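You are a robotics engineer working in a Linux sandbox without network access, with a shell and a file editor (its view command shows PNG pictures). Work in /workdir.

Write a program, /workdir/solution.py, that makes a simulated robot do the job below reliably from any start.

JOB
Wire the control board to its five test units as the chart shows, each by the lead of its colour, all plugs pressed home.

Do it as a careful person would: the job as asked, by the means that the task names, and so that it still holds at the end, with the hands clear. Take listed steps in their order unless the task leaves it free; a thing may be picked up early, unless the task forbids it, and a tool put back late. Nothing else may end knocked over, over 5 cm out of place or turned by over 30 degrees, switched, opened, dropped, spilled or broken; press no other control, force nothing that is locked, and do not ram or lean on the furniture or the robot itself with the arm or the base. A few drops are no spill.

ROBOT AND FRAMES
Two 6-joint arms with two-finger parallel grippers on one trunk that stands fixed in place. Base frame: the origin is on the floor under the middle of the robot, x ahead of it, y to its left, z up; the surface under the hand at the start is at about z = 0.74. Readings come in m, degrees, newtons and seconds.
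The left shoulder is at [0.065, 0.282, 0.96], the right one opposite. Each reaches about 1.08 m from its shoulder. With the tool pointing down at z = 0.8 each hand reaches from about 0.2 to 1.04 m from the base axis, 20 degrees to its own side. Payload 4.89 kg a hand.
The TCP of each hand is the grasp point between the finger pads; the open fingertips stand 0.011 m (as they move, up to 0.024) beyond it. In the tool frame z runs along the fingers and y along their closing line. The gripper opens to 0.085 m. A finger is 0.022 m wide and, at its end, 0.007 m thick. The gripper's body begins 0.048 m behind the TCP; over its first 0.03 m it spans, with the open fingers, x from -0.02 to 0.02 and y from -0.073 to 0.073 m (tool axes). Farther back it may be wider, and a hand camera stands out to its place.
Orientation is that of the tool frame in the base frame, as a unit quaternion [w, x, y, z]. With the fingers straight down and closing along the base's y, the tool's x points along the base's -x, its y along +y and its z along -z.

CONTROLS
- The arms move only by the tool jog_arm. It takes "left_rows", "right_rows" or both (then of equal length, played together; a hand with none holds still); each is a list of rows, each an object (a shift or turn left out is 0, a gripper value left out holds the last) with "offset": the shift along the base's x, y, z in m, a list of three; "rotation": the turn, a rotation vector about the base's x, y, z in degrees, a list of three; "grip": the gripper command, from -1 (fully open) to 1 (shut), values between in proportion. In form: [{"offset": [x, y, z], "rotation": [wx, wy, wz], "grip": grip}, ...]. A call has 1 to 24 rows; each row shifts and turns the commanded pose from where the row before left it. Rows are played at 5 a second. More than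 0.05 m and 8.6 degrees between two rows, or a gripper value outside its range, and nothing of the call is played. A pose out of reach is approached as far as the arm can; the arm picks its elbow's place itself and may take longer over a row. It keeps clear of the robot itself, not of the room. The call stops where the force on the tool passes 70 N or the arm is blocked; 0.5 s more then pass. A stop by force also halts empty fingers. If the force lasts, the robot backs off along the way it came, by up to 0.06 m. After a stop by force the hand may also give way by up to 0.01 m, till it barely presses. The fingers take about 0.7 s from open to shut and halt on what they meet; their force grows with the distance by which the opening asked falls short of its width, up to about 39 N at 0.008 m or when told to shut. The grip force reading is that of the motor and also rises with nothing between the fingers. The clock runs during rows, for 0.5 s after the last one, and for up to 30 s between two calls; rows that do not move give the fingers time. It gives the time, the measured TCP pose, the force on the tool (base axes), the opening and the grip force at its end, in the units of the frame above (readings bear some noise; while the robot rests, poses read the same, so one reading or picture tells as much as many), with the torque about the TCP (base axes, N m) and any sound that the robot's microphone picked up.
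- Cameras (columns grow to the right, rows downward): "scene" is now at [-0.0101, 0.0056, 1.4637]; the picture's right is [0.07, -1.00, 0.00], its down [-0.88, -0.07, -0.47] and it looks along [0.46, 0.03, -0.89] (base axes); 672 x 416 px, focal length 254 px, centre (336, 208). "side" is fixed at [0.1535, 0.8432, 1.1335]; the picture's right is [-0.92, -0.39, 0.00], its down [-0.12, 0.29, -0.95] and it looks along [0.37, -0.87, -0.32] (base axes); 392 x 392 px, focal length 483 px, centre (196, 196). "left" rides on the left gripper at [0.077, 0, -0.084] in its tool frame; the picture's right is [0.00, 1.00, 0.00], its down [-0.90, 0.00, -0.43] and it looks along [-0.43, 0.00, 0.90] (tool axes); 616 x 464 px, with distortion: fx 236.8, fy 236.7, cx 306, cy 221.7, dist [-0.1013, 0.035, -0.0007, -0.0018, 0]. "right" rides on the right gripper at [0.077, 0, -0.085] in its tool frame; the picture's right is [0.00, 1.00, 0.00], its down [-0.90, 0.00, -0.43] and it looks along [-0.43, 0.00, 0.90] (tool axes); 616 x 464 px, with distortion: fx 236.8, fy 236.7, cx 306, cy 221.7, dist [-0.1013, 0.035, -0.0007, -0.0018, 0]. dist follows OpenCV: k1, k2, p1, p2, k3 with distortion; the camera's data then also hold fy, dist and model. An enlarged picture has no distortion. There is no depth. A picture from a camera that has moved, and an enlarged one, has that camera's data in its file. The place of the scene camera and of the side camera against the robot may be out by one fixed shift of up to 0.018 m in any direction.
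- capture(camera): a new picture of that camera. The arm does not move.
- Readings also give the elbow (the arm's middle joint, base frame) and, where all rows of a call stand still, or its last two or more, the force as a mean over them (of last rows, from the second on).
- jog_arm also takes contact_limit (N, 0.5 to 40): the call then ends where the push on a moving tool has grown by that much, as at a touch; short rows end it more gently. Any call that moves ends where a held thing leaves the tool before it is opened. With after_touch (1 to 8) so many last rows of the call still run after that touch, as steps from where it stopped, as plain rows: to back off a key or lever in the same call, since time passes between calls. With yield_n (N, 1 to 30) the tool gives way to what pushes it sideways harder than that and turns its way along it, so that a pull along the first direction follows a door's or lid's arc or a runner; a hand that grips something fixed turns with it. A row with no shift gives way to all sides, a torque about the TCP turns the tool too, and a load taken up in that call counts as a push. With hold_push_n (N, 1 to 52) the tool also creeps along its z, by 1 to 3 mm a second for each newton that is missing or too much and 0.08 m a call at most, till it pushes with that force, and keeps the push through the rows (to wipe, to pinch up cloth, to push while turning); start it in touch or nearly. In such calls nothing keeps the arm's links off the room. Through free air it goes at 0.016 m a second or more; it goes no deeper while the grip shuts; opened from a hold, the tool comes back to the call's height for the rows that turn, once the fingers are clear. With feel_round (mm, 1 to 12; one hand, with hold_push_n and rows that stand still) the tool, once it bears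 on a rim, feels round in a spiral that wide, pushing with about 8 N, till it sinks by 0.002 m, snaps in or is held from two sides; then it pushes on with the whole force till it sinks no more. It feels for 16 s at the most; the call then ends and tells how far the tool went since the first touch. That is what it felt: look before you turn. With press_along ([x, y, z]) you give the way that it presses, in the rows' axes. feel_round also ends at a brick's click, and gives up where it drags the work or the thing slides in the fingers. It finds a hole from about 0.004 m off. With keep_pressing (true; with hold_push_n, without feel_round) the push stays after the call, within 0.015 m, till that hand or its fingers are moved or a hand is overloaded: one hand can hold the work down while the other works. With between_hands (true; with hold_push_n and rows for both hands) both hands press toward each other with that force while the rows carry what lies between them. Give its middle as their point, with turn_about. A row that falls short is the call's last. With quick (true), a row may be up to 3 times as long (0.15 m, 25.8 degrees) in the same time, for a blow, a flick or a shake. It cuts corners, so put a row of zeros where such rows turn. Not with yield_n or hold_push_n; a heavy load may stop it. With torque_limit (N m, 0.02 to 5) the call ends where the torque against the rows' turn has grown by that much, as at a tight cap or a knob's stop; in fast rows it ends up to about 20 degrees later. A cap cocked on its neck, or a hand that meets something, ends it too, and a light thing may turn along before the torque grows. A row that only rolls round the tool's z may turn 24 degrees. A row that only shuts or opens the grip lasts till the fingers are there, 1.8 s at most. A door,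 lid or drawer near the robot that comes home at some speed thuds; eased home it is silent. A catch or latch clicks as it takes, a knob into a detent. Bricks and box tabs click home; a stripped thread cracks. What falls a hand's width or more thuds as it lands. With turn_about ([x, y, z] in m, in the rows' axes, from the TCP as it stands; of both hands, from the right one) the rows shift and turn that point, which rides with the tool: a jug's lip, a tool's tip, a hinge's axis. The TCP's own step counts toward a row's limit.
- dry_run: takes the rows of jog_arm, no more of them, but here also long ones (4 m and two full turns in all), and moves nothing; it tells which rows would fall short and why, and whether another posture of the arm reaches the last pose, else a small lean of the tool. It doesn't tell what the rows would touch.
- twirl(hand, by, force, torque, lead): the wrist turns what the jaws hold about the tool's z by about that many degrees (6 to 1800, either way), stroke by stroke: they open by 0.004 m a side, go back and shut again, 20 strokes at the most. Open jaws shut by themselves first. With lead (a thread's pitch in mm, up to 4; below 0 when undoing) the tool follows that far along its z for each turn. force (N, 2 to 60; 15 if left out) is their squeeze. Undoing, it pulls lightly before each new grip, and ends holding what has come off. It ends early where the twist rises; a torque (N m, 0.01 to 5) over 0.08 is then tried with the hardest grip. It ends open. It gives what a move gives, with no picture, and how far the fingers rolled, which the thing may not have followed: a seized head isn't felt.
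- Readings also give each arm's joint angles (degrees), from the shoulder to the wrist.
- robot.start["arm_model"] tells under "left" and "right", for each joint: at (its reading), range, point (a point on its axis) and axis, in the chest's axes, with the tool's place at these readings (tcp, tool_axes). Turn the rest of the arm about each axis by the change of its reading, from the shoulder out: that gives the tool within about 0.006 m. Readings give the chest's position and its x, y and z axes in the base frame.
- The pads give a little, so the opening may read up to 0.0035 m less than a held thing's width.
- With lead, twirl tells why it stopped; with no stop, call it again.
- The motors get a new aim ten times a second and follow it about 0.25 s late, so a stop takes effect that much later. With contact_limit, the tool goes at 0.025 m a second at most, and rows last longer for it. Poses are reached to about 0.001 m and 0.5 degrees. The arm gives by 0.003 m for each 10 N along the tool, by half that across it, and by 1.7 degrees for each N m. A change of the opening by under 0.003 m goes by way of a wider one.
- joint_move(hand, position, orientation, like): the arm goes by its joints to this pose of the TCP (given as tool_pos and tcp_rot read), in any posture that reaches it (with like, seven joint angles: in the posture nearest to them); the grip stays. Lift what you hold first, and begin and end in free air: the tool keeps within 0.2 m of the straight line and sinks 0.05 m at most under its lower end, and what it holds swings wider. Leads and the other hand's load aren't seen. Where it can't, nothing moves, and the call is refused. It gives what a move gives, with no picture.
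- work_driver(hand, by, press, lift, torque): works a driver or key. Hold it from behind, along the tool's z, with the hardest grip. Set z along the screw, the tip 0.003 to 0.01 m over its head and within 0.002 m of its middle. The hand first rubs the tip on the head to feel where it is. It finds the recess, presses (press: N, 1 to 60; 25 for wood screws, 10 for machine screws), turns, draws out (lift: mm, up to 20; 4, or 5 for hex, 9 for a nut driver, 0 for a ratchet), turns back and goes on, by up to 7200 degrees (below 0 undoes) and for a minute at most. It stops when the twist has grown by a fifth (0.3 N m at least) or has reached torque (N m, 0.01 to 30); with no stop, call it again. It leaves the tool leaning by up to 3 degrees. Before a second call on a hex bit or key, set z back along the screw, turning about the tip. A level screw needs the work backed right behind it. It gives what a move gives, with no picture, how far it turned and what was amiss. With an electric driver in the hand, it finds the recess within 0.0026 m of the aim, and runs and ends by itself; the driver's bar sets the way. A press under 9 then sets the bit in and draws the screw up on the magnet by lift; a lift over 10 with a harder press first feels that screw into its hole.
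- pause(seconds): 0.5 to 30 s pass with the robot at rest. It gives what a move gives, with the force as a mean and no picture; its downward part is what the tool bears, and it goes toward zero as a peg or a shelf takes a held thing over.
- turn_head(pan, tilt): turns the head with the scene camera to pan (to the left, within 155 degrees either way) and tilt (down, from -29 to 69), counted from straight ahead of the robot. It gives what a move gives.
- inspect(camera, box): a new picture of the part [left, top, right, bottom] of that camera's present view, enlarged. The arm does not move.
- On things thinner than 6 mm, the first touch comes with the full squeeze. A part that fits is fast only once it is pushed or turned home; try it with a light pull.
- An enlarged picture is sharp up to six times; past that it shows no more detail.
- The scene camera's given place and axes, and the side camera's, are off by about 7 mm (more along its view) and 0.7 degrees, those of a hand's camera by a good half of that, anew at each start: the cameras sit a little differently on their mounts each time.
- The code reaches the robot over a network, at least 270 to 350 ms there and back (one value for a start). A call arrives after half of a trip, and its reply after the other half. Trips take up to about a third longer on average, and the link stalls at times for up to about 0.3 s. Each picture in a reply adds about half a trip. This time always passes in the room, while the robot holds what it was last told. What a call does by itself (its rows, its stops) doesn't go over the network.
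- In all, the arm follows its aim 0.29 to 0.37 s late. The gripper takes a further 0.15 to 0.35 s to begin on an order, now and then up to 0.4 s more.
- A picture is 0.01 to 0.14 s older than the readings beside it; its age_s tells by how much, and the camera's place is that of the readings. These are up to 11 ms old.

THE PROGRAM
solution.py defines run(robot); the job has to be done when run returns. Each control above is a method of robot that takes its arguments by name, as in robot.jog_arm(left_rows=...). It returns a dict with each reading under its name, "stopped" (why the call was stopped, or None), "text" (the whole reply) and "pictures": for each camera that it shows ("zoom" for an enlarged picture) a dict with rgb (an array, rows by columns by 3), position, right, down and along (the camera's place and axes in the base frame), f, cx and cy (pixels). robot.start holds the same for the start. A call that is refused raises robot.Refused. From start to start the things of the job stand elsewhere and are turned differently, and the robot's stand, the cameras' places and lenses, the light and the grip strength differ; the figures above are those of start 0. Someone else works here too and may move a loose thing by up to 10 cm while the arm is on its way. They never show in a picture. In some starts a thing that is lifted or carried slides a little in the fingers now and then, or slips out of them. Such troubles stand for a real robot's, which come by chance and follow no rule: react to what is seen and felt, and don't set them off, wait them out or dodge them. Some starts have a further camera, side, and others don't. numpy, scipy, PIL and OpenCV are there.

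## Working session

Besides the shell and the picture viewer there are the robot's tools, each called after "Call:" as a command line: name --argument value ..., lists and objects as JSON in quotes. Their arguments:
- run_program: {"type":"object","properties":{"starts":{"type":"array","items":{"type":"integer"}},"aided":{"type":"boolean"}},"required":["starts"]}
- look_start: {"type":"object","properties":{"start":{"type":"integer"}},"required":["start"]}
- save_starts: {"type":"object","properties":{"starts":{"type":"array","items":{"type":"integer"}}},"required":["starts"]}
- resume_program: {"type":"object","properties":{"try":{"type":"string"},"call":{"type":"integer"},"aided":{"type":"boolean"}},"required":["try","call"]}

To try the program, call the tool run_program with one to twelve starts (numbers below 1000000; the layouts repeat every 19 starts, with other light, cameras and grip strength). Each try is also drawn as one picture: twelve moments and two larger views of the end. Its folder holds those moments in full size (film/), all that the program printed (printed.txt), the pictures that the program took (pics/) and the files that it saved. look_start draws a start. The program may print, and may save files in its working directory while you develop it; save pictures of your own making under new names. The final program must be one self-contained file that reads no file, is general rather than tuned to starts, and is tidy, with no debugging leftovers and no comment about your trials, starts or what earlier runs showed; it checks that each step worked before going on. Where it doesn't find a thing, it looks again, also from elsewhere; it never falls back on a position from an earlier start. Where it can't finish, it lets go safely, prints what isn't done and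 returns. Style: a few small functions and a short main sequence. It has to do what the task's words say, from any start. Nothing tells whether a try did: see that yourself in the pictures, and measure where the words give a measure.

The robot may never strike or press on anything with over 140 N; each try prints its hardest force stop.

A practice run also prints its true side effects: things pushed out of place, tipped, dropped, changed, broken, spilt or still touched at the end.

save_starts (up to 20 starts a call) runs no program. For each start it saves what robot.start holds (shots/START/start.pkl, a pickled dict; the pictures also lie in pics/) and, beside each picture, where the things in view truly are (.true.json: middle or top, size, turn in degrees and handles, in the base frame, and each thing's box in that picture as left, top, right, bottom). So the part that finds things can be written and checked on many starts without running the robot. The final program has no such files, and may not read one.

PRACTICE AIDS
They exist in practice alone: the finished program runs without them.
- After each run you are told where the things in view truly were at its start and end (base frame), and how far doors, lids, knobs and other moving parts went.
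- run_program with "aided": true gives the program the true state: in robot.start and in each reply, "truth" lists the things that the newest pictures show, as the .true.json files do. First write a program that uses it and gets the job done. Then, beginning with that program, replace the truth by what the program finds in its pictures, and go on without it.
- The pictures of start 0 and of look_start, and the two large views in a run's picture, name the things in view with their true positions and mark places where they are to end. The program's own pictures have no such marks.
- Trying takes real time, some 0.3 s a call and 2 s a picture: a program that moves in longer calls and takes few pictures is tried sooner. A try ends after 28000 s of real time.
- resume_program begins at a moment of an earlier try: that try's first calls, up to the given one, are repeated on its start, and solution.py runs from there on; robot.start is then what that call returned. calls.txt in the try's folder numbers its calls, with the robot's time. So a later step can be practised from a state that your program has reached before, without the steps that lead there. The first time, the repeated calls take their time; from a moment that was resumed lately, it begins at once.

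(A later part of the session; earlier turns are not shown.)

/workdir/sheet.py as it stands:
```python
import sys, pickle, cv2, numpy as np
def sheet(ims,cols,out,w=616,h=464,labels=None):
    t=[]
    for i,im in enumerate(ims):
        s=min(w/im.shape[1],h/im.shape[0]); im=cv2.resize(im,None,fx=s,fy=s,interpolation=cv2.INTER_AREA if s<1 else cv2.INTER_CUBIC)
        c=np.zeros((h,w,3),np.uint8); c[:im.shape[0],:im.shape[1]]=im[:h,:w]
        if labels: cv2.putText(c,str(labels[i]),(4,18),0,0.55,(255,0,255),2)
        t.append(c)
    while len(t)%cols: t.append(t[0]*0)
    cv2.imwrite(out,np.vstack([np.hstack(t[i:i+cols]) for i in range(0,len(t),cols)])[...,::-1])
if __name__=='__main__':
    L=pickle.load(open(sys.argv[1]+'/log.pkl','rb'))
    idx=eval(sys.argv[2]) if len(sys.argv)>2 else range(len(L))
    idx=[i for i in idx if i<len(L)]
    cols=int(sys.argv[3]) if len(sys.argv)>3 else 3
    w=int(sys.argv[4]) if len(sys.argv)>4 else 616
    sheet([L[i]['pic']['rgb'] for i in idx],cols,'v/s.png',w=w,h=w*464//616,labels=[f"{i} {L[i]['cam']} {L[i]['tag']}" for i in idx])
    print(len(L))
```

Call:
run_program --starts '[57,58,61,62,65,67,68,69,70,71,72,74]' --aided true

```text
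start 57: the program ran to its end; ended at 887 s after 418 calls; force stops 0; side effects: none; picture: runs/023_start57/film.png
truly, at the start (base frame, m): brown lead middle [0.309, -0.127, 0.743]; brown plug middle [0.328, -0.02, 0.746], turned -23.0 degrees; brown plug middle [0.372, -0.039, 0.746], turned -23.0 degrees; red lead middle [0.236, -0.12, 0.744]; red plug middle [0.211, -0.014, 0.746], turned 1.0 degrees; red plug middle [0.259, -0.013, 0.747], turned 0.0 degrees; yellow lead middle [0.297, 0.247, 0.743]; yellow plug middle [0.335, 0.322, 0.746], turned -7.0 degrees; yellow plug middle [0.383, 0.316, 0.746], turned -8.0 degrees; white lead middle [0.317, 0.134, 0.743]; white plug middle [0.318, 0.244, 0.746], turned -16.0 degrees; white plug middle [0.364, 0.231, 0.746], turned -16.0 degrees; blue lead middle [0.254, -0.037, 0.743]; blue plug middle [0.229, 0.069, 0.746], turned 0.0 degrees; blue plug middle [0.277, 0.069, 0.746], turned 0.0 degrees; wiring chart middle [0.68, -0.045, 0.873], turned -95.0 degrees
truly, at the end (base frame, m): brown lead middle [0.449, 0.122, 0.797]; brown plug middle [0.45, 0.084, 0.788], turned 90.0 degrees; brown plug middle [0.45, 0.17, 0.788], turned -90.0 degrees; red lead middle [0.441, 0.131, 0.815]; red plug middle [0.45, 0.25, 0.788], turned 90.0 degrees; red plug middle [0.45, 0.02, 0.788], turned 90.0 degrees; yellow lead middle [0.468, -0.055, 0.816]; yellow plug middle [0.45, 0.052, 0.788], turned 90.0 degrees; yellow plug middle [0.45, -0.12, 0.788], turned 91.0 degrees; white lead middle [0.453, -0.121, 0.812]; white plug middle [0.45, -0.044, 0.788], turned 90.0 degrees; white plug middle [0.45, -0.18, 0.788], turned 90.0 degrees; blue lead middle [0.448, -0.127, 0.83]; blue plug middle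 [0.45, -0.24, 0.788], turned -90.0 degrees; blue plug middle [0.45, -0.012, 0.788], turned 89.0 degrees
t=886.7 calls=418 wall=1340 All five leads are plugged in.

start 58: the program ran to its end; ended at 873 s after 413 calls; force stops 0; side effects: none; picture: runs/023_start58/film.png
truly, at the start (base frame, m): brown lead middle [0.331, -0.167, 0.743]; brown plug middle [0.316, -0.06, 0.747], turned -5.0 degrees; brown plug middle [0.364, -0.063, 0.746], turned -5.0 degrees; red lead middle [0.262, -0.297, 0.743]; red plug middle [0.242, -0.19, 0.746], turned -2.0 degrees; red plug middle [0.29, -0.192, 0.746], turned -2.0 degrees; yellow lead middle [0.343, 0.221, 0.743]; yellow plug middle [0.294, 0.318, 0.746], turned 14.0 degrees; yellow plug middle [0.341, 0.329, 0.746], turned 14.0 degrees; white lead middle [0.351, 0.064, 0.743]; white plug middle [0.316, 0.167, 0.746], turned 6.0 degrees; white plug middle [0.364, 0.172, 0.746], turned 6.0 degrees; blue lead middle [0.3, -0.039, 0.743]; blue plug middle [0.23, 0.044, 0.746], turned 27.0 degrees; blue plug middle [0.273, 0.065, 0.746], turned 27.0 degrees; motor pad middle [0.55, 0.43, 0.749], turned -90.0 degrees
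truly, at the end (base frame, m): brown lead middle [0.499, 0.117, 0.801]; brown plug middle [0.45, 0.084, 0.788], turned 90.0 degrees; brown plug middle [0.449, 0.17, 0.788], turned -89.0 degrees; red lead middle [0.446, 0.131, 0.823]; red plug middle [0.45, 0.25, 0.788], turned 91.0 degrees; red plug middle [0.45, 0.02, 0.788], turned 90.0 degrees; yellow lead middle [0.479, -0.047, 0.818]; yellow plug middle [0.45, 0.053, 0.788], turned 89.0 degrees; yellow plug middle [0.45, -0.12, 0.788], turned 90.0 degrees; white lead middle [0.438, -0.118, 0.798]; white plug middle [0.45, -0.044, 0.788], turned 89.0 degrees; white plug middle [0.45, -0.18, 0.788], turned 90.0 degrees; blue lead middle [0.444, -0.13, 0.83]; blue plug middle [0.45, -0.24, 0.788], turned -90.0 degrees; blue plug middle [0.45, -0.012, 0.788], turned 90.0 degrees
t=873.1 calls=413 wall=1297 All five leads are plugged in.

start 61: the program ran to its end; ended at 1099 s after 517 calls; force stops 0; side effects: none; picture: runs/023_start61/film.png
truly, at the start (base frame, m): brown lead middle [0.396, -0.177, 0.743]; brown plug middle [0.374, -0.071, 0.746], turned -1.0 degrees; brown plug middle [0.422, -0.072, 0.746], turned -1.0 degrees; red lead middle [0.361, -0.286, 0.743]; red plug middle [0.3, -0.196, 0.746], turned 21.0 degrees; red plug middle [0.345, -0.179, 0.747], turned 21.0 degrees; yellow lead middle [0.406, 0.169, 0.743]; yellow plug middle [0.332, 0.249, 0.746], turned 30.0 degrees; yellow plug middle [0.374, 0.273, 0.746], turned 30.0 degrees; white lead middle [0.335, 0.048, 0.743]; white plug middle [0.312, 0.154, 0.746], turned -1.0 degrees; white plug middle [0.36, 0.153, 0.746], turned -1.0 degrees; blue lead middle [0.322, -0.097, 0.743]; blue plug middle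 [0.295, -0.006, 0.746], turned 24.0 degrees; blue plug middle [0.339, 0.013, 0.747], turned 24.0 degrees; wiring chart middle [0.743, -0.117, 0.873], turned -93.0 degrees
truly, at the end (base frame, m): brown lead middle [0.55, 0.066, 0.798]; brown plug middle [0.5, 0.035, 0.788], turned 90.0 degrees; brown plug middle [0.5, 0.12, 0.788], turned -88.0 degrees; red lead middle [0.505, 0.087, 0.827]; red plug middle [0.5, 0.202, 0.789], turned 90.0 degrees; red plug middle [0.5, -0.03, 0.788], turned 90.0 degrees; yellow lead middle [0.512, -0.095, 0.813]; yellow plug middle [0.5, 0.002, 0.788], turned 90.0 degrees; yellow plug middle [0.5, -0.17, 0.788], turned 90.0 degrees; white lead middle [0.499, -0.154, 0.796]; white plug middle [0.5, -0.23, 0.788], turned -90.0 degrees; white plug middle [0.5, -0.094, 0.789], turned 89.0 degrees; blue lead middle [0.488, -0.182, 0.823]; blue plug middle [0.5, -0.29, 0.788], turned -90.0 degrees; blue plug middle [0.5, -0.062, 0.788], turned 90.0 degrees
t=1098.8 calls=517 wall=1647 yellow lead: something is in the fingers' way; All five leads are plugged in.

start 62: the program ran to its end; ended at 965 s after 462 calls; force stops 0; side effects: none; picture: runs/023_start62/film.png
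truly, at the start (base frame, m): brown lead middle [0.371, -0.19, 0.743]; brown plug middle [0.336, -0.087, 0.746], turned 6.0 degrees; brown plug middle [0.383, -0.082, 0.746], turned 6.0 degrees; red lead middle [0.221, -0.266, 0.743]; red plug middle [0.217, -0.157, 0.747], turned -11.0 degrees; red plug middle [0.264, -0.166, 0.747], turned -11.0 degrees; yellow lead middle [0.29, 0.21, 0.743]; yellow plug middle [0.291, 0.318, 0.746], turned -13.0 degrees; yellow plug middle [0.337, 0.308, 0.746], turned -13.0 degrees; white lead middle [0.375, 0.064, 0.743]; white plug middle [0.331, 0.159, 0.746], turned 18.0 degrees; white plug middle [0.377, 0.174, 0.746], turned 18.0 degrees; blue lead middle [0.25, -0.096, 0.743]; blue plug middle [0.241, -0.002, 0.746], turned -26.0 degrees; blue plug middle [0.284, -0.023, 0.746], turned -26.0 degrees; spares carton middle [0.355, -0.4, 0.75], turned -85.0 degrees
truly, at the end (base frame, m): brown lead middle [0.464, 0.135, 0.818]; brown plug middle [0.45, 0.084, 0.788], turned 91.0 degrees; brown plug middle [0.45, 0.17, 0.788], turned -90.0 degrees; red lead middle [0.443, 0.133, 0.81]; red plug middle [0.45, 0.25, 0.788], turned 91.0 degrees; red plug middle [0.45, 0.02, 0.788], turned 91.0 degrees; yellow lead middle [0.439, -0.037, 0.796]; yellow plug middle [0.45, 0.052, 0.788], turned 87.0 degrees; yellow plug middle [0.45, -0.12, 0.788], turned 89.0 degrees; white lead middle [0.438, -0.118, 0.799]; white plug middle [0.45, -0.044, 0.788], turned 88.0 degrees; white plug middle [0.45, -0.18, 0.788], turned 91.0 degrees; blue lead middle [0.485, -0.136, 0.845]; blue plug middle [0.45, -0.012, 0.788], turned 91.0 degrees; blue plug middle [0.45, -0.24, 0.788], turned -90.0 degrees
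t=964.7 calls=462 wall=1407 blue: hand did not get through; All five leads are plugged in.

start 65: the program ran to its end; ended at 900 s after 424 calls; force stops 0; side effects: none; picture: runs/023_start65/film.png
truly, at the start (base frame, m): brown lead middle [0.43, -0.079, 0.743]; brown plug middle [0.381, 0.016, 0.746], turned 17.0 degrees; brown plug middle [0.427, 0.03, 0.747], turned 17.0 degrees; red lead middle [0.316, -0.273, 0.743]; red plug middle [0.306, -0.164, 0.746], turned -7.0 degrees; red plug middle [0.353, -0.171, 0.746], turned -7.0 degrees; yellow lead middle [0.346, 0.252, 0.743]; yellow plug middle [0.375, 0.356, 0.746], turned -28.0 degrees; yellow plug middle [0.417, 0.334, 0.746], turned -28.0 degrees; white lead middle [0.403, 0.083, 0.748]; white plug middle [0.384, 0.169, 0.746], turned -6.0 degrees; white plug middle [0.432, 0.164, 0.746], turned -6.0 degrees; blue lead middle [0.26, -0.04, 0.743]; blue plug middle [0.286, 0.065, 0.746], turned -27.0 degrees; blue plug middle [0.329, 0.044, 0.746], turned -27.0 degrees; thumb bolt middle [0.525, 0.48, 0.763], turned -90.0 degrees
truly, at the end (base frame, m): brown lead middle [0.502, 0.171, 0.8]; brown plug middle [0.5, 0.134, 0.788], turned 90.0 degrees; brown plug middle [0.5, 0.221, 0.788], turned -90.0 degrees; red lead middle [0.492, 0.183, 0.816]; red plug middle [0.5, 0.3, 0.788], turned 90.0 degrees; red plug middle [0.5, 0.07, 0.788], turned 90.0 degrees; yellow lead middle [0.519, 0.004, 0.819]; yellow plug middle [0.5, 0.102, 0.788], turned 89.0 degrees; yellow plug middle [0.5, -0.07, 0.788], turned 90.0 degrees; white lead middle [0.477, -0.069, 0.789]; white plug middle [0.5, 0.006, 0.788], turned 89.0 degrees; white plug middle [0.5, -0.13, 0.788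], turned 90.0 degrees; blue lead middle [0.485, -0.065, 0.817]; blue plug middle [0.5, -0.189, 0.788], turned -90.0 degrees; blue plug middle [0.5, 0.038, 0.788], turned 90.0 degrees
t=900.2 calls=424 wall=1325 All five leads are plugged in.

start 67: the program ran to its end; ended at 1732 s after 901 calls; force stops 0; side effects: wr blue lead a is still touched; picture: runs/023_start67/film.png
truly, at the start (base frame, m): brown lead middle [0.42, -0.083, 0.743]; brown plug middle [0.375, 0.016, 0.746], turned 11.0 degrees; brown plug middle [0.422, 0.026, 0.747], turned 11.0 degrees; red lead middle [0.287, -0.175, 0.743]; red plug middle [0.292, -0.066, 0.746], turned -16.0 degrees; red plug middle [0.338, -0.079, 0.746], turned -16.0 degrees; yellow lead middle [0.355, 0.242, 0.743]; yellow plug middle [0.387, 0.345, 0.746], turned -30.0 degrees; yellow plug middle [0.428, 0.321, 0.746], turned -30.0 degrees; white lead middle [0.4, 0.083, 0.743]; white plug middle [0.381, 0.157, 0.746], turned -8.0 degrees; white plug middle [0.429, 0.15, 0.746], turned -8.0 degrees; blue lead middle [0.269, 0.059, 0.743]; blue plug middle [0.287, 0.166, 0.746], turned -23.0 degrees; blue plug middle [0.332, 0.147, 0.746], turned -23.0 degrees; thumb bolt middle [0.525, 0.48, 0.763], turned -90.0 degrees
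truly, at the end (base frame, m): brown lead middle [0.543, 0.168, 0.797]; brown plug middle [0.5, 0.134, 0.788], turned 90.0 degrees; brown plug middle [0.5, 0.22, 0.788], turned -90.0 degrees; red lead middle [0.485, 0.181, 0.804]; red plug middle [0.5, 0.3, 0.788], turned 90.0 degrees; red plug middle [0.5, 0.07, 0.788], turned 91.0 degrees; yellow lead middle [0.5, 0.015, 0.807]; yellow plug middle [0.5, 0.103, 0.788], turned 90.0 degrees; yellow plug middle [0.5, -0.07, 0.788], turned 90.0 degrees; white lead middle [0.472, -0.069, 0.78]; white plug middle [0.5, 0.006, 0.788], turned 90.0 degrees; white plug middle [0.5, -0.13, 0.788], turned 90.0 degrees; blue lead middle [0.465, -0.043, 0.805]; blue plug middle [0.355, -0.145, 0.84], turned 130.0 degrees; blue plug middle [0.5, 0.038, 0.788], turned 91.0 degrees; spares carton middle [0.405, -0.35, 0.75], turned -85.0 degrees
t=1731.5 calls=901 wall=2517 yellow lead: something is in the fingers' way; blue lead: something is in the fingers' way; CAP 901 2517s

start 68: the program ran to its end; ended at 929 s after 468 calls; force stops 0; side effects: none; picture: runs/023_start68/film.png
truly, at the start (base frame, m): brown lead middle [0.365, -0.16, 0.743]; brown plug middle [0.367, -0.05, 0.746], turned -16.0 degrees; brown plug middle [0.414, -0.063, 0.746], turned -15.0 degrees; red lead middle [0.294, -0.22, 0.743]; red plug middle [0.284, -0.111, 0.746], turned -7.0 degrees; red plug middle [0.329, -0.118, 0.746], turned -10.0 degrees; yellow lead middle [0.39, 0.2, 0.743]; yellow plug middle [0.35, 0.301, 0.746], turned 9.0 degrees; yellow plug middle [0.398, 0.308, 0.746], turned 9.0 degrees; white lead middle [0.424, 0.116, 0.744]; white plug middle [0.383, 0.216, 0.746], turned 12.0 degrees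; white plug middle [0.43, 0.226, 0.746], turned 12.0 degrees; blue lead middle [0.302, -0.037, 0.743]; blue plug middle [0.296, 0.062, 0.746], turned -19.0 degrees; blue plug middle [0.342, 0.046, 0.746], turned -19.0 degrees; wiring chart middle [0.718, -0.072, 0.873], turned -88.0 degrees
truly, at the end (base frame, m): brown lead middle [0.544, 0.119, 0.797]; brown plug middle [0.5, 0.084, 0.788], turned 90.0 degrees; brown plug middle [0.5, 0.17, 0.788], turned -89.0 degrees; red lead middle [0.494, 0.129, 0.812]; red plug middle [0.5, 0.25, 0.788], turned 89.0 degrees; red plug middle [0.5, 0.02, 0.788], turned 90.0 degrees; yellow lead middle [0.53, -0.05, 0.817]; yellow plug middle [0.5, 0.052, 0.788], turned 90.0 degrees; yellow plug middle [0.5, -0.12, 0.788], turned 90.0 degrees; white lead middle [0.49, -0.118, 0.8]; white plug middle [0.5, -0.044, 0.788], turned 90.0 degrees; white plug middle [0.5, -0.18, 0.788], turned 90.0 degrees; blue lead middle [0.495, -0.105, 0.806]; blue plug middle [0.5, -0.24, 0.788], turned -90.0 degrees; blue plug middle [0.5, -0.012, 0.788], turned 90.0 degrees
t=928.5 calls=468 wall=1391 brown: plug cannot be seated as it is held; red lead: something is in the fingers' way; All five leads are plugged in.

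start 69: the program ran to its end; ended at 1669 s after 792 calls; force stops 0; side effects: none; picture: runs/023_start69/film.png
truly, at the start (base frame, m): brown lead middle [0.313, -0.11, 0.747]; brown plug middle [0.309, -0.003, 0.747], turned -10.0 degrees; brown plug middle [0.356, -0.011, 0.747], turned -10.0 degrees; red lead middle [0.304, -0.254, 0.743]; red plug middle [0.294, -0.145, 0.746], turned -8.0 degrees; red plug middle [0.342, -0.152, 0.746], turned -8.0 degrees; yellow lead middle [0.321, 0.229, 0.743]; yellow plug middle [0.313, 0.337, 0.746], turned -8.0 degrees; yellow plug middle [0.36, 0.33, 0.746], turned -9.0 degrees; white lead middle [0.352, 0.042, 0.744]; white plug middle [0.322, 0.092, 0.746], turned 19.0 degrees; white plug middle [0.368, 0.108, 0.746], turned 19.0 degrees; blue lead middle [0.229, -0.107, 0.743]; blue plug middle [0.225, 0.002, 0.746], turned -11.0 degrees; blue plug middle [0.272, -0.007, 0.746], turned -11.0 degrees; wiring chart middle [0.723, -0.007, 0.873], turned -91.0 degrees
truly, at the end (base frame, m): brown lead middle [0.449, 0.124, 0.797]; brown plug middle [0.45, 0.084, 0.788], turned 90.0 degrees; brown plug middle [0.45, 0.171, 0.789], turned -90.0 degrees; red lead middle [0.436, 0.119, 0.809]; red plug middle [0.45, 0.02, 0.788], turned 91.0 degrees; red plug middle [0.45, 0.25, 0.788], turned -89.0 degrees; yellow lead middle [0.47, -0.041, 0.817]; yellow plug middle [0.45, 0.052, 0.788], turned 89.0 degrees; yellow plug middle [0.45, -0.12, 0.788], turned 90.0 degrees; white lead middle [0.418, -0.118, 0.784]; white plug middle [0.448, -0.045, 0.791], turned 89.0 degrees; white plug middle [0.45, -0.18, 0.788], turned 90.0 degrees; blue lead middle [0.45, -0.123, 0.816]; blue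 plug middle [0.45, -0.24, 0.788], turned -90.0 degrees; blue plug middle [0.45, -0.012, 0.788], turned 90.0 degrees
t=1668.4 calls=792 wall=2461 brown: plug is not square between the pads; yellow lead: something is in the fingers' way; Not pressed home: white port

start 70: the program ran to its end; ended at 934 s after 457 calls; force stops 0; side effects: none; picture: runs/023_start70/film.png
truly, at the start (base frame, m): brown lead middle [0.336, -0.205, 0.744]; brown plug middle [0.331, -0.095, 0.746], turned -10.0 degrees; brown plug middle [0.377, -0.106, 0.746], turned -10.0 degrees; red lead middle [0.324, -0.226, 0.745]; red plug middle [0.235, -0.169, 0.746], turned 39.0 degrees; red plug middle [0.271, -0.127, 0.747], turned 38.0 degrees; yellow lead middle [0.241, 0.242, 0.743]; yellow plug middle [0.277, 0.344, 0.746], turned -32.0 degrees; yellow plug middle [0.318, 0.319, 0.746], turned -32.0 degrees; white lead middle [0.349, 0.075, 0.743]; white plug middle [0.323, 0.181, 0.746], turned 1.0 degrees; white plug middle [0.371, 0.182, 0.746], turned 1.0 degrees; blue lead middle [0.255, -0.076, 0.743]; blue plug middle [0.228, -0.003, 0.746], turned -10.0 degrees; blue plug middle [0.275, -0.012, 0.746], turned -10.0 degrees; wiring chart middle [0.72, 0.062, 0.873], turned -82.0 degrees
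truly, at the end (base frame, m): brown lead middle [0.45, 0.123, 0.796]; brown plug middle [0.45, 0.084, 0.788], turned 90.0 degrees; brown plug middle [0.45, 0.17, 0.788], turned -90.0 degrees; red lead middle [0.45, 0.134, 0.825]; red plug middle [0.45, 0.02, 0.788], turned -90.0 degrees; red plug middle [0.45, 0.25, 0.788], turned 90.0 degrees; yellow lead middle [0.458, -0.046, 0.813]; yellow plug middle [0.45, 0.052, 0.788], turned 89.0 degrees; yellow plug middle [0.45, -0.12, 0.788], turned 91.0 degrees; white lead middle [0.44, -0.118, 0.8]; white plug middle [0.45, -0.044, 0.788], turned 90.0 degrees; white plug middle [0.45, -0.18, 0.788], turned 90.0 degrees; blue lead middle [0.451, -0.106, 0.823]; blue plug middle [0.45, -0.24, 0.788], turned 92.0 degrees; blue plug middle [0.45, -0.012, 0.788], turned 91.0 degrees
truly, parts that move: service kit box right lid wing turns from 90 (shut) to 0 (open) degrees: 0 at the start, 0 to 0 on the way, 0 at the end
t=934.3 calls=457 wall=1420 blue: plug cannot be seated as it is held; All five leads are plugged in.

start 71: the program ran to its end; ended at 1044 s after 483 calls; force stops 0; side effects: none; picture: runs/023_start71/film.png
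truly, at the start (base frame, m): brown lead middle [0.36, -0.123, 0.743]; brown plug middle [0.323, -0.021, 0.746], turned 7.0 degrees; brown plug middle [0.371, -0.015, 0.746], turned 7.0 degrees; red lead middle [0.227, -0.245, 0.743]; red plug middle [0.226, -0.136, 0.746], turned -13.0 degrees; red plug middle [0.273, -0.146, 0.746], turned -13.0 degrees; yellow lead middle [0.311, 0.221, 0.743]; yellow plug middle [0.31, 0.304, 0.746], turned 21.0 degrees; yellow plug middle [0.355, 0.322, 0.746], turned 21.0 degrees; white lead middle [0.303, 0.06, 0.743]; white plug middle [0.308, 0.168, 0.746], turned -16.0 degrees; white plug middle [0.354, 0.156, 0.746], turned -16.0 degrees; blue lead middle [0.265, -0.021, 0.744]; blue plug middle [0.22, 0.079, 0.746], turned 11.0 degrees; blue plug middle [0.268, 0.087, 0.746], turned 13.0 degrees; wiring chart middle [0.679, 0.153, 0.873], turned -86.0 degrees
truly, at the end (base frame, m): brown lead middle [0.469, 0.118, 0.802]; brown plug middle [0.45, 0.084, 0.788], turned 90.0 degrees; brown plug middle [0.45, 0.17, 0.788], turned -90.0 degrees; red lead middle [0.435, 0.132, 0.804]; red plug middle [0.45, 0.25, 0.788], turned 90.0 degrees; red plug middle [0.45, 0.02, 0.788], turned 90.0 degrees; yellow lead middle [0.471, -0.04, 0.806]; yellow plug middle [0.45, 0.053, 0.788], turned 90.0 degrees; yellow plug middle [0.45, -0.12, 0.788], turned 90.0 degrees; white lead middle [0.441, -0.119, 0.798]; white plug middle [0.45, -0.044, 0.788], turned 90.0 degrees; white plug middle [0.45, -0.18, 0.788], turned 90.0 degrees; blue lead middle [0.455, -0.12, 0.815]; blue plug middle [0.45, -0.24, 0.788], turned -90.0 degrees; blue plug middle [0.45, -0.012, 0.788], turned 90.0 degrees
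truly, parts that move: service kit box right lid wing turns from 90 (shut) to 0 (open) degrees: 0 at the start, 0 to 0 on the way, 0 at the end
t=1043.5 calls=483 wall=1498 All five leads are plugged in.

start 72: the program ran to its end; ended at 931 s after 428 calls; force stops 0; side effects: none; picture: runs/023_start72/film.png
truly, at the start (base frame, m): brown lead middle [0.37, -0.161, 0.743]; brown plug middle [0.333, -0.059, 0.746], turned 7.0 degrees; brown plug middle [0.381, -0.053, 0.747], turned 6.0 degrees; red lead middle [0.23, -0.292, 0.743]; red plug middle [0.248, -0.184, 0.746], turned -22.0 degrees; red plug middle [0.292, -0.202, 0.746], turned -22.0 degrees; yellow lead middle [0.333, 0.175, 0.743]; yellow plug middle [0.338, 0.267, 0.746], turned 8.0 degrees; yellow plug middle [0.386, 0.273, 0.746], turned 8.0 degrees; white lead middle [0.365, 0.003, 0.743]; white plug middle [0.319, 0.101, 0.746], turned 13.0 degrees; white plug middle [0.366, 0.111, 0.746], turned 12.0 degrees; blue lead middle [0.279, -0.072, 0.743]; blue plug middle [0.233, 0.026, 0.746], turned 12.0 degrees; blue plug middle [0.28, 0.036, 0.746], turned 12.0 degrees; wiring chart middle [0.672, 0.069, 0.873], turned -87.0 degrees
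truly, at the end (base frame, m): brown lead middle [0.502, 0.116, 0.804]; brown plug middle [0.45, 0.084, 0.788], turned 90.0 degrees; brown plug middle [0.45, 0.17, 0.788], turned -91.0 degrees; red lead middle [0.443, 0.133, 0.811]; red plug middle [0.45, 0.25, 0.788], turned 91.0 degrees; red plug middle [0.45, 0.02, 0.788], turned 90.0 degrees; yellow lead middle [0.468, -0.041, 0.807]; yellow plug middle [0.45, 0.052, 0.788], turned 90.0 degrees; yellow plug middle [0.45, -0.12, 0.788], turned 90.0 degrees; white lead middle [0.44, -0.117, 0.799]; white plug middle [0.45, -0.044, 0.788], turned 90.0 degrees; white plug middle [0.45, -0.18, 0.788], turned 90.0 degrees; blue lead middle [0.45, -0.123, 0.817]; blue plug middle [0.45, -0.24, 0.788], turned -89.0 degrees; blue plug middle [0.45, -0.012, 0.788], turned 90.0 degrees
truly, parts that move: service kit box right lid wing turns from 90 (shut) to 0 (open) degrees: 0 at the start, 0 to 0 on the way, 0 at the end
t=931.0 calls=428 wall=1334 All five leads are plugged in.

start 74: the program ran to its end; ended at 984 s after 457 calls; force stops 0; side effects: none; picture: runs/023_start74/film.png
truly, at the start (base frame, m): brown lead middle [0.307, -0.161, 0.743]; brown plug middle [0.318, -0.05, 0.746], turned -27.0 degrees; brown plug middle [0.361, -0.072, 0.746], turned -27.0 degrees; red lead middle [0.245, -0.226, 0.743]; red plug middle [0.221, -0.12, 0.746], turned 0.0 degrees; red plug middle [0.269, -0.12, 0.746], turned 0.0 degrees; yellow lead middle [0.293, 0.205, 0.743]; yellow plug middle [0.318, 0.31, 0.746], turned -26.0 degrees; yellow plug middle [0.361, 0.289, 0.746], turned -26.0 degrees; white lead middle [0.372, 0.052, 0.743]; white plug middle [0.321, 0.143, 0.746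], turned 24.0 degrees; white plug middle [0.365, 0.163, 0.746], turned 24.0 degrees; blue lead middle [0.241, -0.065, 0.743]; blue plug middle [0.227, -0.015, 0.746], turned -28.0 degrees; blue plug middle [0.27, -0.037, 0.746], turned -28.0 degrees; wiring chart middle [0.666, -0.015, 0.873], turned -95.0 degrees
truly, at the end (base frame, m): brown lead middle [0.449, 0.136, 0.812]; brown plug middle [0.45, 0.084, 0.788], turned 90.0 degrees; brown plug middle [0.45, 0.17, 0.788], turned -90.0 degrees; red lead middle [0.431, 0.131, 0.814]; red plug middle [0.45, 0.25, 0.788], turned 90.0 degrees; red plug middle [0.45, 0.02, 0.788], turned 90.0 degrees; yellow lead middle [0.469, -0.041, 0.82]; yellow plug middle [0.45, 0.052, 0.788], turned 89.0 degrees; yellow plug middle [0.45, -0.12, 0.788], turned 90.0 degrees; white lead middle [0.439, -0.118, 0.801]; white plug middle [0.45, -0.044, 0.788], turned 90.0 degrees; white plug middle [0.45, -0.18, 0.788], turned 90.0 degrees; blue lead middle [0.428, -0.116, 0.808]; blue plug middle [0.45, -0.24, 0.788], turned -90.0 degrees; blue plug middle [0.45, -0.012, 0.788], turned 90.0 degrees
t=983.9 calls=457 wall=1446 All five leads are plugged in.
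```

```bash
cd /workdir && cp -r src src_v6 && cat st.py | head -60 && python3 st.py 023 2>&1 | cut -c1-220 | head -220
```

```text
import sys,re,glob,pickle,numpy as np
# one entry per pick: colour hand lying(x-row,y-port,yaw,pitch,roll) grip -> insertion yaw/lean, results
for run in sorted(sum([glob.glob(f'runs/{p}*') for p in sys.argv[1:]],[]),key=lambda r:(r[:8],int(r.split('start')[1]))):
    try: W=pickle.load(open(run+'/wiring.pkl','rb'))[0]
    except Exception: continue
    row=np.mean([s[0] for p in W.values() for s in p]); out=[]; last=''; seated={}
    for l in open(run+'/detail.txt'):
        if l.startswith('pick_up'):
            m=re.match(r'pick_up (\w+) +(\w+)\[(.*?)\]\[(.*?)\] q\S+ Grip\((.*?)\)',l); col=m[2]
            p=np.array(m[3].split(),float); a=np.array(m[4].split(),float); g=m[5].split(',')
            out.append(f"|{col[:2]}{seated.get(col,0)+1}{m[1][0].upper()} {(p[0]-row)*1e3:.0f},{(p[1]-W[col][0][1])*1e3:.0f} y{a[0]:.0f} r{a[2]:.0f} s{g[2]}" if seated.get(col,0) or any(col[:2] in o for o in out) else f"\n  {col[:2]}1{m[1][0].upper()} s{g[2]}")
        elif l.startswith('  #') and ' t=' in l:
            m=re.search(r'\] \[(.*?)\] F',l); last=m[1] if m else last
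        elif l.startswith('press_home'):
            a=np.array(last.split(),float); out.append(f"@{a[0]:.0f}/{a[1]:.0f}")
        elif l.startswith('= press_home'):
            ok='True' in l; out[-1]+='+' if ok else '-'; seated[col]=seated.get(col,0)+ok
        elif l.startswith('unplug'): col=re.search(r'\((\w+),',l)[1]; seated[col]-=1; out.append('UNPLUG')
        elif l.startswith('>>>') and 'lead:' in l: out.append('!'+l.split(': ')[-1].strip()[4:22])
    print(run[5:],f'row {row:.2f}',' '.join(out).replace('\n  ',' ; ' if '-1' in sys.argv else '\n  '))
023_start57 row 0.45 
  br1L s37 @0/37+ |br2L -183,177 y139 r-90 s37 @-90/37+ 
  ye1L s37 @0/38+ |ye2R -212,-174 y-109 r0 s37 @0/35+ 
  re1L s37 @0/37+ |re2L -169,186 y148 r-90 s43 @-90/43+ 
  wh1L s37 @-0/36+ |wh2R -157,-188 y-148 r-90 s43 @89/43+ 
  bl1L s37 @-0/38+ |bl2R -194,-172 y-131 r-90 s43 @90/44+
023_start58 row 0.45 
  br1L s37 @-0/38+ |br2L -153,161 y143 r-23 s49 @0/48+ 
  ye1L s37 @0/45+ |ye2R -178,-188 y-123 r0 s37 @0/37+ 
  re1L s37 @0/41+ |re2L -188,172 y149 r-76 s43 @-90/43+ 
  wh1L s43 @0/44+ |wh2R -166,-187 y-149 r-90 s43 @90/44+ 
  bl1L s37 @0/39+ |bl2R -194,-173 y-131 r-90 s43 @90/44+
023_start61 row 0.50 
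  br1L s37 @0/42+ |br2L -153,167 y142 r-28 s43 @-0/42+ 
  ye1L s37 @-0/39+ |ye2R -178,-186 y-111 r66 s43 !thing is in the fi |ye2R -178,-187 y-111 r65 s43 !thing is in the fi |ye2R -178,-186 y-111 r65 s43 !thing is in the fi UNPLUG @0/38+ |ye2R -184,-141 y-155 r-90 s49 @89/51
  re1L s43 @0/50+ |re2L -160,182 y133 r-90 s43 @-90/44+ 
  wh1L s37 @-0/39+ |wh2R -159,-166 y-143 r0 s43 @-0/44+ 
  bl1L s49 @-0/54+ |bl2R -171,-134 y-164 r70 s37 @90/39+
023_start62 row 0.45 
  br1L s43 @0/45+ |br2L -187,180 y138 r-90 s37 @-90/28+ 
  ye1L s37 @0/39+ |ye2R -179,-172 y-101 r0 s37 @-0/38+ 
  re1L s37 @0/39+ |re2R -172,192 y129 r0 s43 @0/44+ 
  wh1L s37 @-0/38+ |wh2R -186,-181 y-151 r-90 s37 @90/37+ 
  bl1L s37 !hand did not get t |bl1L -209,10 y64 r0 s49 @-1/51+ |bl2L -158,-146 y-122 r0 s49 @-0/51+
023_start65 row 0.50 
  br1L s43 @0/44+ |br2L -171,170 y140 r-90 s37 @-90/39+ 
  ye1L s37 @0/37+ |ye2R -165,-187 y-148 r-90 s43 @90/44+ 
  re1L s37 @0/37+ |re2L -172,194 y123 r0 s43 @0/45+ 
  wh1L s37 @-0/37+ |wh2R -166,-192 y-139 r0 s43 @-0/44+ 
  bl1L s37 @-0/39+ |bl2R -192,-170 y-135 r68 s43 @90/44+
023_start67 row 0.50 
  br1L s43 @0/51+ |br2L -163,157 y141 r-90 s43 @-90/45+ 
  ye1L s37 @0/40+ |ye2R -186,-186 y-127 r-90 s37 !thing is in the fi |ye2R -186,-186 y-128 r-90 s43 !thing is in the fi |ye2R -186,-185 y-131 r-90 s37 !thing is in the fi UNPLUG @0/35+ |ye2R -177,-143 y-151 r-90 s43 @90/
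  re1L s37 @0/40+ |re2L -191,184 y133 r0 s43 @-0/44+ 
  wh1L s37 @0/37+ |wh2R -169,-187 y-147 r0 s43 @0/44+ 
  bl1L s37 !thing is in the fi |bl1L -175,119 y53 r0 s37 !thing is in the fi |bl1L -175,119 y53 r0 s37 !thing is in the fi |bl1L -175,119 y53 r0 s31 !thing is in the fi |bl1L -164,108 y65 r0 s31 !thing is in the fi |bl1L
023_start68 row 0.50 
  br1L s37 @-1/42+ |br2L -161,156 y137 r-60 s43 !plug cannot be sea |br2L -201,126 y166 r0 s43 @-0/44+ 
  ye1L s37 @0/36+ |ye2R -194,-203 y-130 r0 s37 @0/38+ 
  re1L s37 @-0/37+ |re2L -177,180 y145 r-90 s43 !thing is in the fi |re2L -177,180 y146 r-73 s43 @-90/45+ 
  wh1L s31 @0/30+ |wh2R -173,-183 y-150 r-90 s43 @90/42+ 
  bl1L s37 @0/38+ |bl2R -154,-172 y-138 r0 s49 @0/52+
023_start69 row 0.45 
  br1L s37 @0/35+ |br2L -165,166 y137 r-90 s43 !plug is not square |br2L -202,98 y147 r-90 s43 @-90/42+ 
  ye1L s37 @0/37+ |ye2R -173,-185 y-138 r-90 s37 !thing is in the fi |ye2R -173,-185 y-139 r-90 s43 !thing is in the fi |ye2R -173,-185 y-139 r-90 s43 !thing is in the fi UNPLUG @-0/35+ |ye2R -168,-172 y-145 r-90 s43 !th
  wh1L s43 @-0/45- @0/46+ |wh2R -185,-147 y-135 r0 s43 @-0/45+ 
  bl1L s37 @0/39+ |bl2R -191,-179 y-148 r-90 s43 @90/42+ |re1L -155,-165 y82 r0 s37 @0/37+ |re2R -168,184 y132 r0 s43 @0/44+
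023_start70 row 0.45 
  br1L s37 @0/44+ |br2L -178,178 y137 r80 s37 @-90/36+ 
  ye1L s31 @-0/34+ |ye2R -189,-188 y-133 r50 s43 @90/44+ 
  re1L s37 @-0/43+ |re2R -172,178 y139 r0 s49 @0/46+ 
  wh1L s37 @0/37+ |wh2R -171,-182 y-150 r-90 s43 @90/42+ 
  bl1L s37 @0/38+ |bl2R -143,-119 y-132 r0 s55 !plug cannot be sea |bl2L -168,-56 y-172 r0 s49 @0/51+
023_start71 row 0.45 
  br1L s43 @-0/44+ |br2L -160,152 y143 r-90 s43 @-90/43+ 
  ye1L s43 @0/44+ |ye2R -199,-178 y-106 r0 s37 @0/38+ 
  re1L s37 @-0/37+ |re2L -158,193 y94 r0 s31 @-0/29+ 
  wh1L s37 @-0/40+ |wh2R -169,-184 y-152 r-90 s43 @91/44+ 
  bl1L s37 @-0/38+ |bl2L -179,-177 y-133 r0 s43 @0/44+
023_start72 row 0.45 
  br1L s43 @-0/43+ |br2L -144,161 y138 r0 s43 @0/45+ 
  ye1L s43 @-1/45+ |ye2R -218,-170 y-157 r-90 s37 @90/39+ 
  re1L s37 @0/38+ |re2R -175,192 y136 r0 s43 @0/44+ 
  wh1L s43 @-0/43+ |wh2R -170,-182 y-149 r-90 s43 @90/43+ 
  bl1L s37 @0/39+ |bl2L -183,-179 y-132 r0 s43 @-0/45+
023_start74 row 0.45 
  br1L s37 @-0/38+ |br2L -204,177 y150 r-88 s37 @-90/40+ 
  ye1L s37 @0/38+ |ye2R -125,-194 y-136 r-90 s43 @90/44+ 
  re1L s37 @-0/38+ |re2L -161,198 y105 r0 s31 @0/32+ 
  wh1L s43 @-0/45- @0/40+ |wh2R -185,-179 y-146 r-90 s43 @90/42+ 
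  bl1L s49 @-0/50+ |bl2R -102,-131 y-86 r0 s37 @-0/38+
```

```bash
cd /workdir && cat d.sh dv.py tr.py | head -70; grep -n "pick_up\|>>>" runs/023_start61/detail.txt | head -30
```

```text
#!/bin/bash
# d.sh RUN from to : condensed detail between call numbers
python3 - "$@" <<'P'
import sys,re
run,a,b=sys.argv[1],int(sys.argv[2]),int(sys.argv[3]); n=0
for l in open(f'runs/{run}/detail.txt'):
    m=re.match(r'  #(\d+) ',l)
    if m: n=int(m[1])
    if not a<=n<=b or re.match(r'= \w+ None',l): continue
    l=l.rstrip().replace('contact_limit','cl').replace(", 'press_along': [0, 0, -1]",'').replace('hold_push_n','push').replace("'",'')
    l=re.sub(r' t=[\d.]+| cpu [\d.]+|stops so far.*? N|; the commanded pose is now the measured one','',l)
    l=re.sub(r'(stopped in row.*?)stopped in row.*?(heard|$)',r'\1\2',l); l=re.sub(r'(?<!\d)0\.(?=\d)','.',l); l=re.sub(r' +',' ',l).replace('. ',' ').replace('.]',']')
    print(l[:int(sys.argv[4]) if len(sys.argv)>4 else 230])
P
import pickle, cv2, numpy as np, sys
from sheet import sheet
def load(run):
    L=[]
    with open(run+'/log.pkl','rb') as f:
        while True:
            try: l=pickle.load(f)
            except EOFError: break
            L.append(l)
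    return L
def pic(l):
    p=dict(l['pic']); p['rgb']=cv2.imdecode(p['rgb'],1); return p
if __name__=='__main__':
    L=load('runs/'+sys.argv[1]); q=sys.argv[2]
    idx=eval(q) if q[0] in '[r(' and q[-1] in '])' else [i for i,l in enumerate(L) if any(l['tag'].startswith(k) for k in q.split(','))]
    idx=[i for i in idx if i<len(L)]
    cols=int(sys.argv[3]) if len(sys.argv)>3 else 4; w=int(sys.argv[4]) if len(sys.argv)>4 else 460
    sheet([pic(L[i])['rgb'] for i in idx],cols,'v/s.png',w=w,h=w*3//4,labels=[f"{i} {L[i]['tag']}" for i in idx]); print(len(L),idx)
import sys,numpy as np
from dv import load
run,col=sys.argv[1:3]; a=int(sys.argv[3]) if len(sys.argv)>3 else 0; b=int(sys.argv[4]) if len(sys.argv)>4 else 10**6
L=load('runs/'+run); last=None
for i,l in enumerate(L):
    if not a<=i<=b: continue
    T=[t for t in l['truth'] or [] if t['name'].startswith(col)]
    s=' '.join(f"{t['name'].split()[1][0]}{t['centre']}"+(f"t{t['tilt']}" if 'tilt' in t else '') for t in T)
    if s!=last and s: print(i,'#%d'%l['n'],l['tag'],s)
    last=s
81:pick_up left  brown[ 0.3745 -0.0701  0.746 ][89.  0.  0.] q1.08 Grip(0,0,37,0.0052) 
84:  #62 pic 26 pick_up brown
90:= pick_up brown[-0.0031 -0.      0.0246][ -0. -53.   0.] q1.28  cpu 0.8
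135:pick_up left  brown[0.3477 0.2011 0.7489][142.  -3. -28.] q1.04 Grip(0,16,43,0.002) 
138:  #97 pic 32 pick_up brown
146:= pick_up brown[-0.0055  0.      0.0269][ -0. -47.   0.] q1.06  cpu 0.8
186:pick_up left  yellow[0.3319 0.2499 0.746 ][120.   0.   0.] q0.97 Grip(0,0,37,0.0052) 
189:  #131 pic 38 pick_up yellow
197:= pick_up yellow[-0.0037  0.      0.0252][ -0. -53.   0.] q1.04  cpu 0.8
241:pick_up right  yellow[ 0.3221 -0.1843  0.7474][-111.   -0.   66.] q0.66 Grip(270,16,43,0.003) 
244:  #167 pic 44 pick_up yellow
249:>>> yellow lead: something is in the fingers' way
267:pick_up right  yellow[ 0.3223 -0.1845  0.7476][-111.   -1.   65.] q0.67 Grip(270,16,43,0.003) 
270:  #184 pic 49 pick_up yellow
275:>>> yellow lead: something is in the fingers' way
293:pick_up right  yellow[ 0.3224 -0.1844  0.7474][-111.   -0.   65.] q0.64 Grip(270,24,43,0.0052) 
296:  #201 pic 54 pick_up yellow
302:>>> yellow lead: something is in the fingers' way
357:pick_up right  yellow[ 0.3165 -0.1386  0.746 ][-155.    0.  -90.] q0.83 Grip(270,0,49,0.0052) 
360:  #242 pic 60 pick_up yellow
367:= pick_up yellow[-0.0003 -0.      0.0255][  0. -41. -90.] q1.00  cpu 0.7
409:pick_up left  red[ 0.3453 -0.1776  0.746 ][112.   0.   0.] q0.97 Grip(0,0,43,0.0052) 
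412:  #279 pic 66 pick_up red
418:= pick_up red[-0.0025 -0.      0.0248][ -0. -47.   0.] q1.31  cpu 0.9
463:pick_up left  red[0.3401 0.1518 0.7474][133.   0. -90.] q1.04 Grip(270,-8,43,0.004) 
466:  #314 pic 72 pick_up red
474:= pick_up red[-0.008   0.      0.0308][ -0. -47. -90.] q1.10  cpu 0.8
516:pick_up left  white[0.3629 0.1556 0.746 ][91.  0.  0.] q0.80 Grip(0,0,37,0.0052) 
519:  #350 pic 78 pick_up white
527:= pick_up white[-0.0037  0.      0.0249][ -0. -53.   0.] q0.86  cpu 0.7
```

```bash
cd /workdir && python3 st.py 023 2>&1 | grep -A7 "start67\|start69" | cut -c1-900
```

```text
023_start67 row 0.50 
  br1L s43 @0/51+ |br2L -163,157 y141 r-90 s43 @-90/45+ 
  ye1L s37 @0/40+ |ye2R -186,-186 y-127 r-90 s37 !thing is in the fi |ye2R -186,-186 y-128 r-90 s43 !thing is in the fi |ye2R -186,-185 y-131 r-90 s37 !thing is in the fi UNPLUG @0/35+ |ye2R -177,-143 y-151 r-90 s43 @90/43+ 
  re1L s37 @0/40+ |re2L -191,184 y133 r0 s43 @-0/44+ 
  wh1L s37 @0/37+ |wh2R -169,-187 y-147 r0 s43 @0/44+ 
  bl1L s37 !thing is in the fi |bl1L -175,119 y53 r0 s37 !thing is in the fi |bl1L -175,119 y53 r0 s37 !thing is in the fi |bl1L -175,119 y53 r0 s31 !thing is in the fi |bl1L -164,108 y65 r0 s31 !thing is in the fi |bl1L -175,119 y53 r0 s31 !thing is in the fi |bl1L -175,118 y54 r0 s31 !thing is in the fi |bl1L -175,118 y54 r0 s37 !thing is in the fi |bl1L -175,118 y54 r0 s31 !thing is in the fi |bl1L -163,107 y65 r0 s37 !thing is in the fi |bl1L -162,107 y65 r0 s31 !thing is in the fi |bl1L -162,107 y65 r0 s31 !thing is in the fi |bl1L -163,107 y65 r0 s37 !thing is in the fi |bl1L -163,107 y65 r0 s31 !thing is in the fi |bl1L -162,107 y65 r0 s37 !thing is in the fi |bl1L -163,107 y65 r0 s31 !thing is in the fi |bl1L -162,107 y65 r0 s37 !thing is in the fi |bl1L -163,107 y65 r0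 s43 !thing is in the fi |bl1L -162,107 y65 r0 s37 !thing is in the fi |bl1L -162,107 y65 r0 s37 !thing is in th
023_start68 row 0.50 
  br1L s37 @-1/42+ |br2L -161,156 y137 r-60 s43 !plug cannot be sea |br2L -201,126 y166 r0 s43 @-0/44+ 
--
023_start69 row 0.45 
  br1L s37 @0/35+ |br2L -165,166 y137 r-90 s43 !plug is not square |br2L -202,98 y147 r-90 s43 @-90/42+ 
  ye1L s37 @0/37+ |ye2R -173,-185 y-138 r-90 s37 !thing is in the fi |ye2R -173,-185 y-139 r-90 s43 !thing is in the fi |ye2R -173,-185 y-139 r-90 s43 !thing is in the fi UNPLUG @-0/35+ |ye2R -168,-172 y-145 r-90 s43 !thing is in the fi |ye2R -168,-172 y-145 r-90 s43 !thing is in the fi |ye2R -168,-172 y-145 r-90 s43 !thing is in the fi UNPLUG @-0/34+ |ye2R -159,-157 y-146 r-90 s43 @90/43+ 
  wh1L s43 @-0/45- @0/46+ |wh2R -185,-147 y-135 r0 s43 @-0/45+ 
  bl1L s37 @0/39+ |bl2R -191,-179 y-148 r-90 s43 @90/42+ |re1L -155,-165 y82 r0 s37 @0/37+ |re2R -168,184 y132 r0 s43 @0/44+
023_start70 row 0.45 
  br1L s37 @0/44+ |br2L -178,178 y137 r80 s37 @-90/36+ 
  ye1L s31 @-0/34+ |ye2R -189,-188 y-133 r50 s43 @90/44+ 
```

```bash
cd /workdir && ./d.sh 023_start61 160 203 200; python3 dv.py 023_start61 '[41,42,43,44,49,54]' 3 560
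```

```text
 #160 R 6 [.3635, -.2541, .9581] [ 0 -10 0] F [.1, -.2, -.6] gap .085
 #161 pic 43 measure_plug yellow
= fit_plug yellow[ .3221 -.1843 .7474][-111 -0 66] q.66 ERR [ 1.1 -.3 -.6] dtilt -0
= measure_plug yellow[ .3221 -.1843 .7474][-111 -0 66] q.66 ERR [ 1.1 -.3 -.6] dtilt -0
grip_to_seat right yellow[ .3221 -.1843 .7474][-111 -0 66] q.66 .0000
= grip_to_seat Grip(270,16,43,.003) 
pick_up right yellow[ .3221 -.1843 .7474][-111 -0 66] q.66 Grip(270,16,43,.003)
 #165 R 2 [.3637, -.2541, .9581] [ 0 -10 -0] F [.2, .1, .2] gap .0263
 #166 R 18 [.3311, -.1682, .811] [ 78 -47 12] F [-.1, .4, -.2] gap .0263
 #167 pic 44 pick_up yellow
= fit_again yellow[ .321 -.1848 .7474][-111 -0 66] q.97 ERR [ 0 -.8 -.6] dtilt -0
 #168 R 2 {cl: 7} [.3303, -.171, .7797] [ 79 -47 13] F [-.1, .5, -.5] gap .0263
 #169 R 2 {cl: 7} [.3305, -.1699, .7798] [ 78 -47 12] F [-.3, .4, -1.0] gap .0263
 #170 R 2 {cl: 7} [.3306, -.1697, .7793] [ 78 -47 12] F [-.1, .1, 1.2] gap .0263 stopped in row 1 (right hand): the force on the tool changed by as much as was asked; the commanded pose now lies on th
>>> yellow lead: something is in the fingers way
overview right (0, 0)
 #171 R 6 [.3283, -.1715, .9607] [ 78 -47 12] F [-.7, .0, .2] gap .0263
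 #172 R 13 [.4625, -.0503, 1.0204] [ 0 -15 0] F [-.1, .6, -.3] gap .0263
 #173 pic 45 overview
 #174 pic 46 overview
= overview ((, [ .3602 -.2418 .7496]), (, [.3602 .1382 .7496])) 
plug_spots yellow ((, [ .3602 -.2418 .7496]), (, [.3602 .1382 .7496]))
= plug_spots (([ .3236 -.1824 .7496], True)) 
measure_plug right yellow [ .3236 -.1824 .7496]
 #175 R 4 [.4452, -.1129, .9586] [ -0 -10 -0] F [-.5, .3, .7] gap .0263
 #176 pic 47 measure_plug yellow
 #177 R 6 [.3607, -.2527, .9589] [ -0 -10 -0] F [.8, -.1, -.6] gap .0263
 #178 pic 48 measure_plug yellow
= fit_plug yellow[ .3223 -.1845 .7476][-111 -1 65] q.67 ERR [ 1.3 -.5 -.4] dtilt -1
= measure_plug yellow[ .3223 -.1845 .7476][-111 -1 65] q.67 ERR [ 1.3 -.5 -.4] dtilt -1
grip_to_seat right yellow[ .3223 -.1845 .7476][-111 -1 65] q.67 1.5000
= grip_to_seat Grip(270,16,43,.003) 
pick_up right yellow[ .3223 -.1845 .7476][-111 -1 65] q.67 Grip(270,16,43,.003)
 #182 R 2 [.3607, -.2527, .9588] [ -0 -10 -0] F [-.2, .1, -.2] gap .0263
 #183 R 18 [.3325, -.1702, .8077] [ 78 -47 13] F [-.1, -.4, 1.4] gap .0263
 #184 pic 49 pick_up yellow
= fit_again yellow[ .3212 -.185 .7476][-111 -1 65] q1.01 ERR [ .2 -1 -.4] dtilt -1
 #185 R 2 {cl: 7} [.3303, -.169, .7802] [ 79 -47 13] F [-.2, .3, .0] gap .0263
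 #186 R 2 {cl: 7} [.3302, -.1701, .7803] [ 78 -47 13] F [-.1, -.1, .8] gap .0263
 #187 R 2 {cl: 7} [.3312, -.1699, .7797] [ 78 -47 13] F [-.4, .7, 1.6] gap .0263 stopped in row 1 (right hand): the force on the tool changed by as much as was asked; the commanded pose now lies on th
>>> yellow lead: something is in the fingers way
overview right (0, 0)
 #188 R 6 [.331, -.1704, .9611] [ 78 -47 13] F [1.0, .3, -.3] gap .0263
 #189 R 14 [.4594, -.0519, 1.0182] [ 0 -15 0] F [-.9, -.1, .8] gap .0263
 #190 pic 50 overview
 #191 pic 51 overview
= overview ((, [ .3602 -.2418 .7496]), (, [.3602 .1382 .7496])) 
plug_spots yellow ((, [ .3602 -.2418 .7496]), (, [.3602 .1382 .7496]))
= plug_spots (([ .3237 -.1829 .7496], True)) 
measure_plug right yellow [ .3237 -.1829 .7496]
 #192 R 4 [.4437, -.1139, .9579] [ -0 -10 -0] F [-.8, -.6, -.2] gap .0263
 #193 pic 52 measure_plug yellow
 #194 R 6 [.3644, -.2524, .9596] [ -0 -10 -0] F [-.4, .7, -.1] gap .0263
 #195 pic 53 measure_plug yellow
= fit_plug yellow[ .3224 -.1844 .7474][-111 -0 65] q.64 ERR [ 1.4 -.4 -.6] dtilt -0
= measure_plug yellow[ .3224 -.1844 .7474][-111 -0 65] q.64 ERR [ 1.4 -.4 -.6] dtilt -0
grip_to_seat right yellow[ .3224 -.1844 .7474][-111 -0 65] q.64 3.0000
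= grip_to_seat Grip(270,24,43,.0052) 
pick_up right yellow[ .3224 -.1844 .7474][-111 -0 65] q.64 Grip(270,24,43,.0052)
 #199 R 2 [.3644, -.2524, .9596] [ -0 -10 -0] F [-.4, .5, .0] gap .0275
 #200 R 15 [.3259, -.1662, .8085] [ 70 -48 1] F [-.7, .0, .1] gap .0275
 #201 pic 54 pick_up yellow
= fit_again yellow[ .3211 -.1852 .7474][-110 -0 65] q.84 ERR [ .1 -1.2 -.6] dtilt -0
 #202 R 2 {cl: 7} [.3283, -.1697, .7776] [ 70 -47 1] F [-.1, .1, -1.5] gap .0275
 #203 R 2 {cl: 7} [.3282, -.1706, .7773] [ 70 -48 1] F [.4, .4, .4] gap .0275
110 [41, 42, 43, 44, 49, 54]
```

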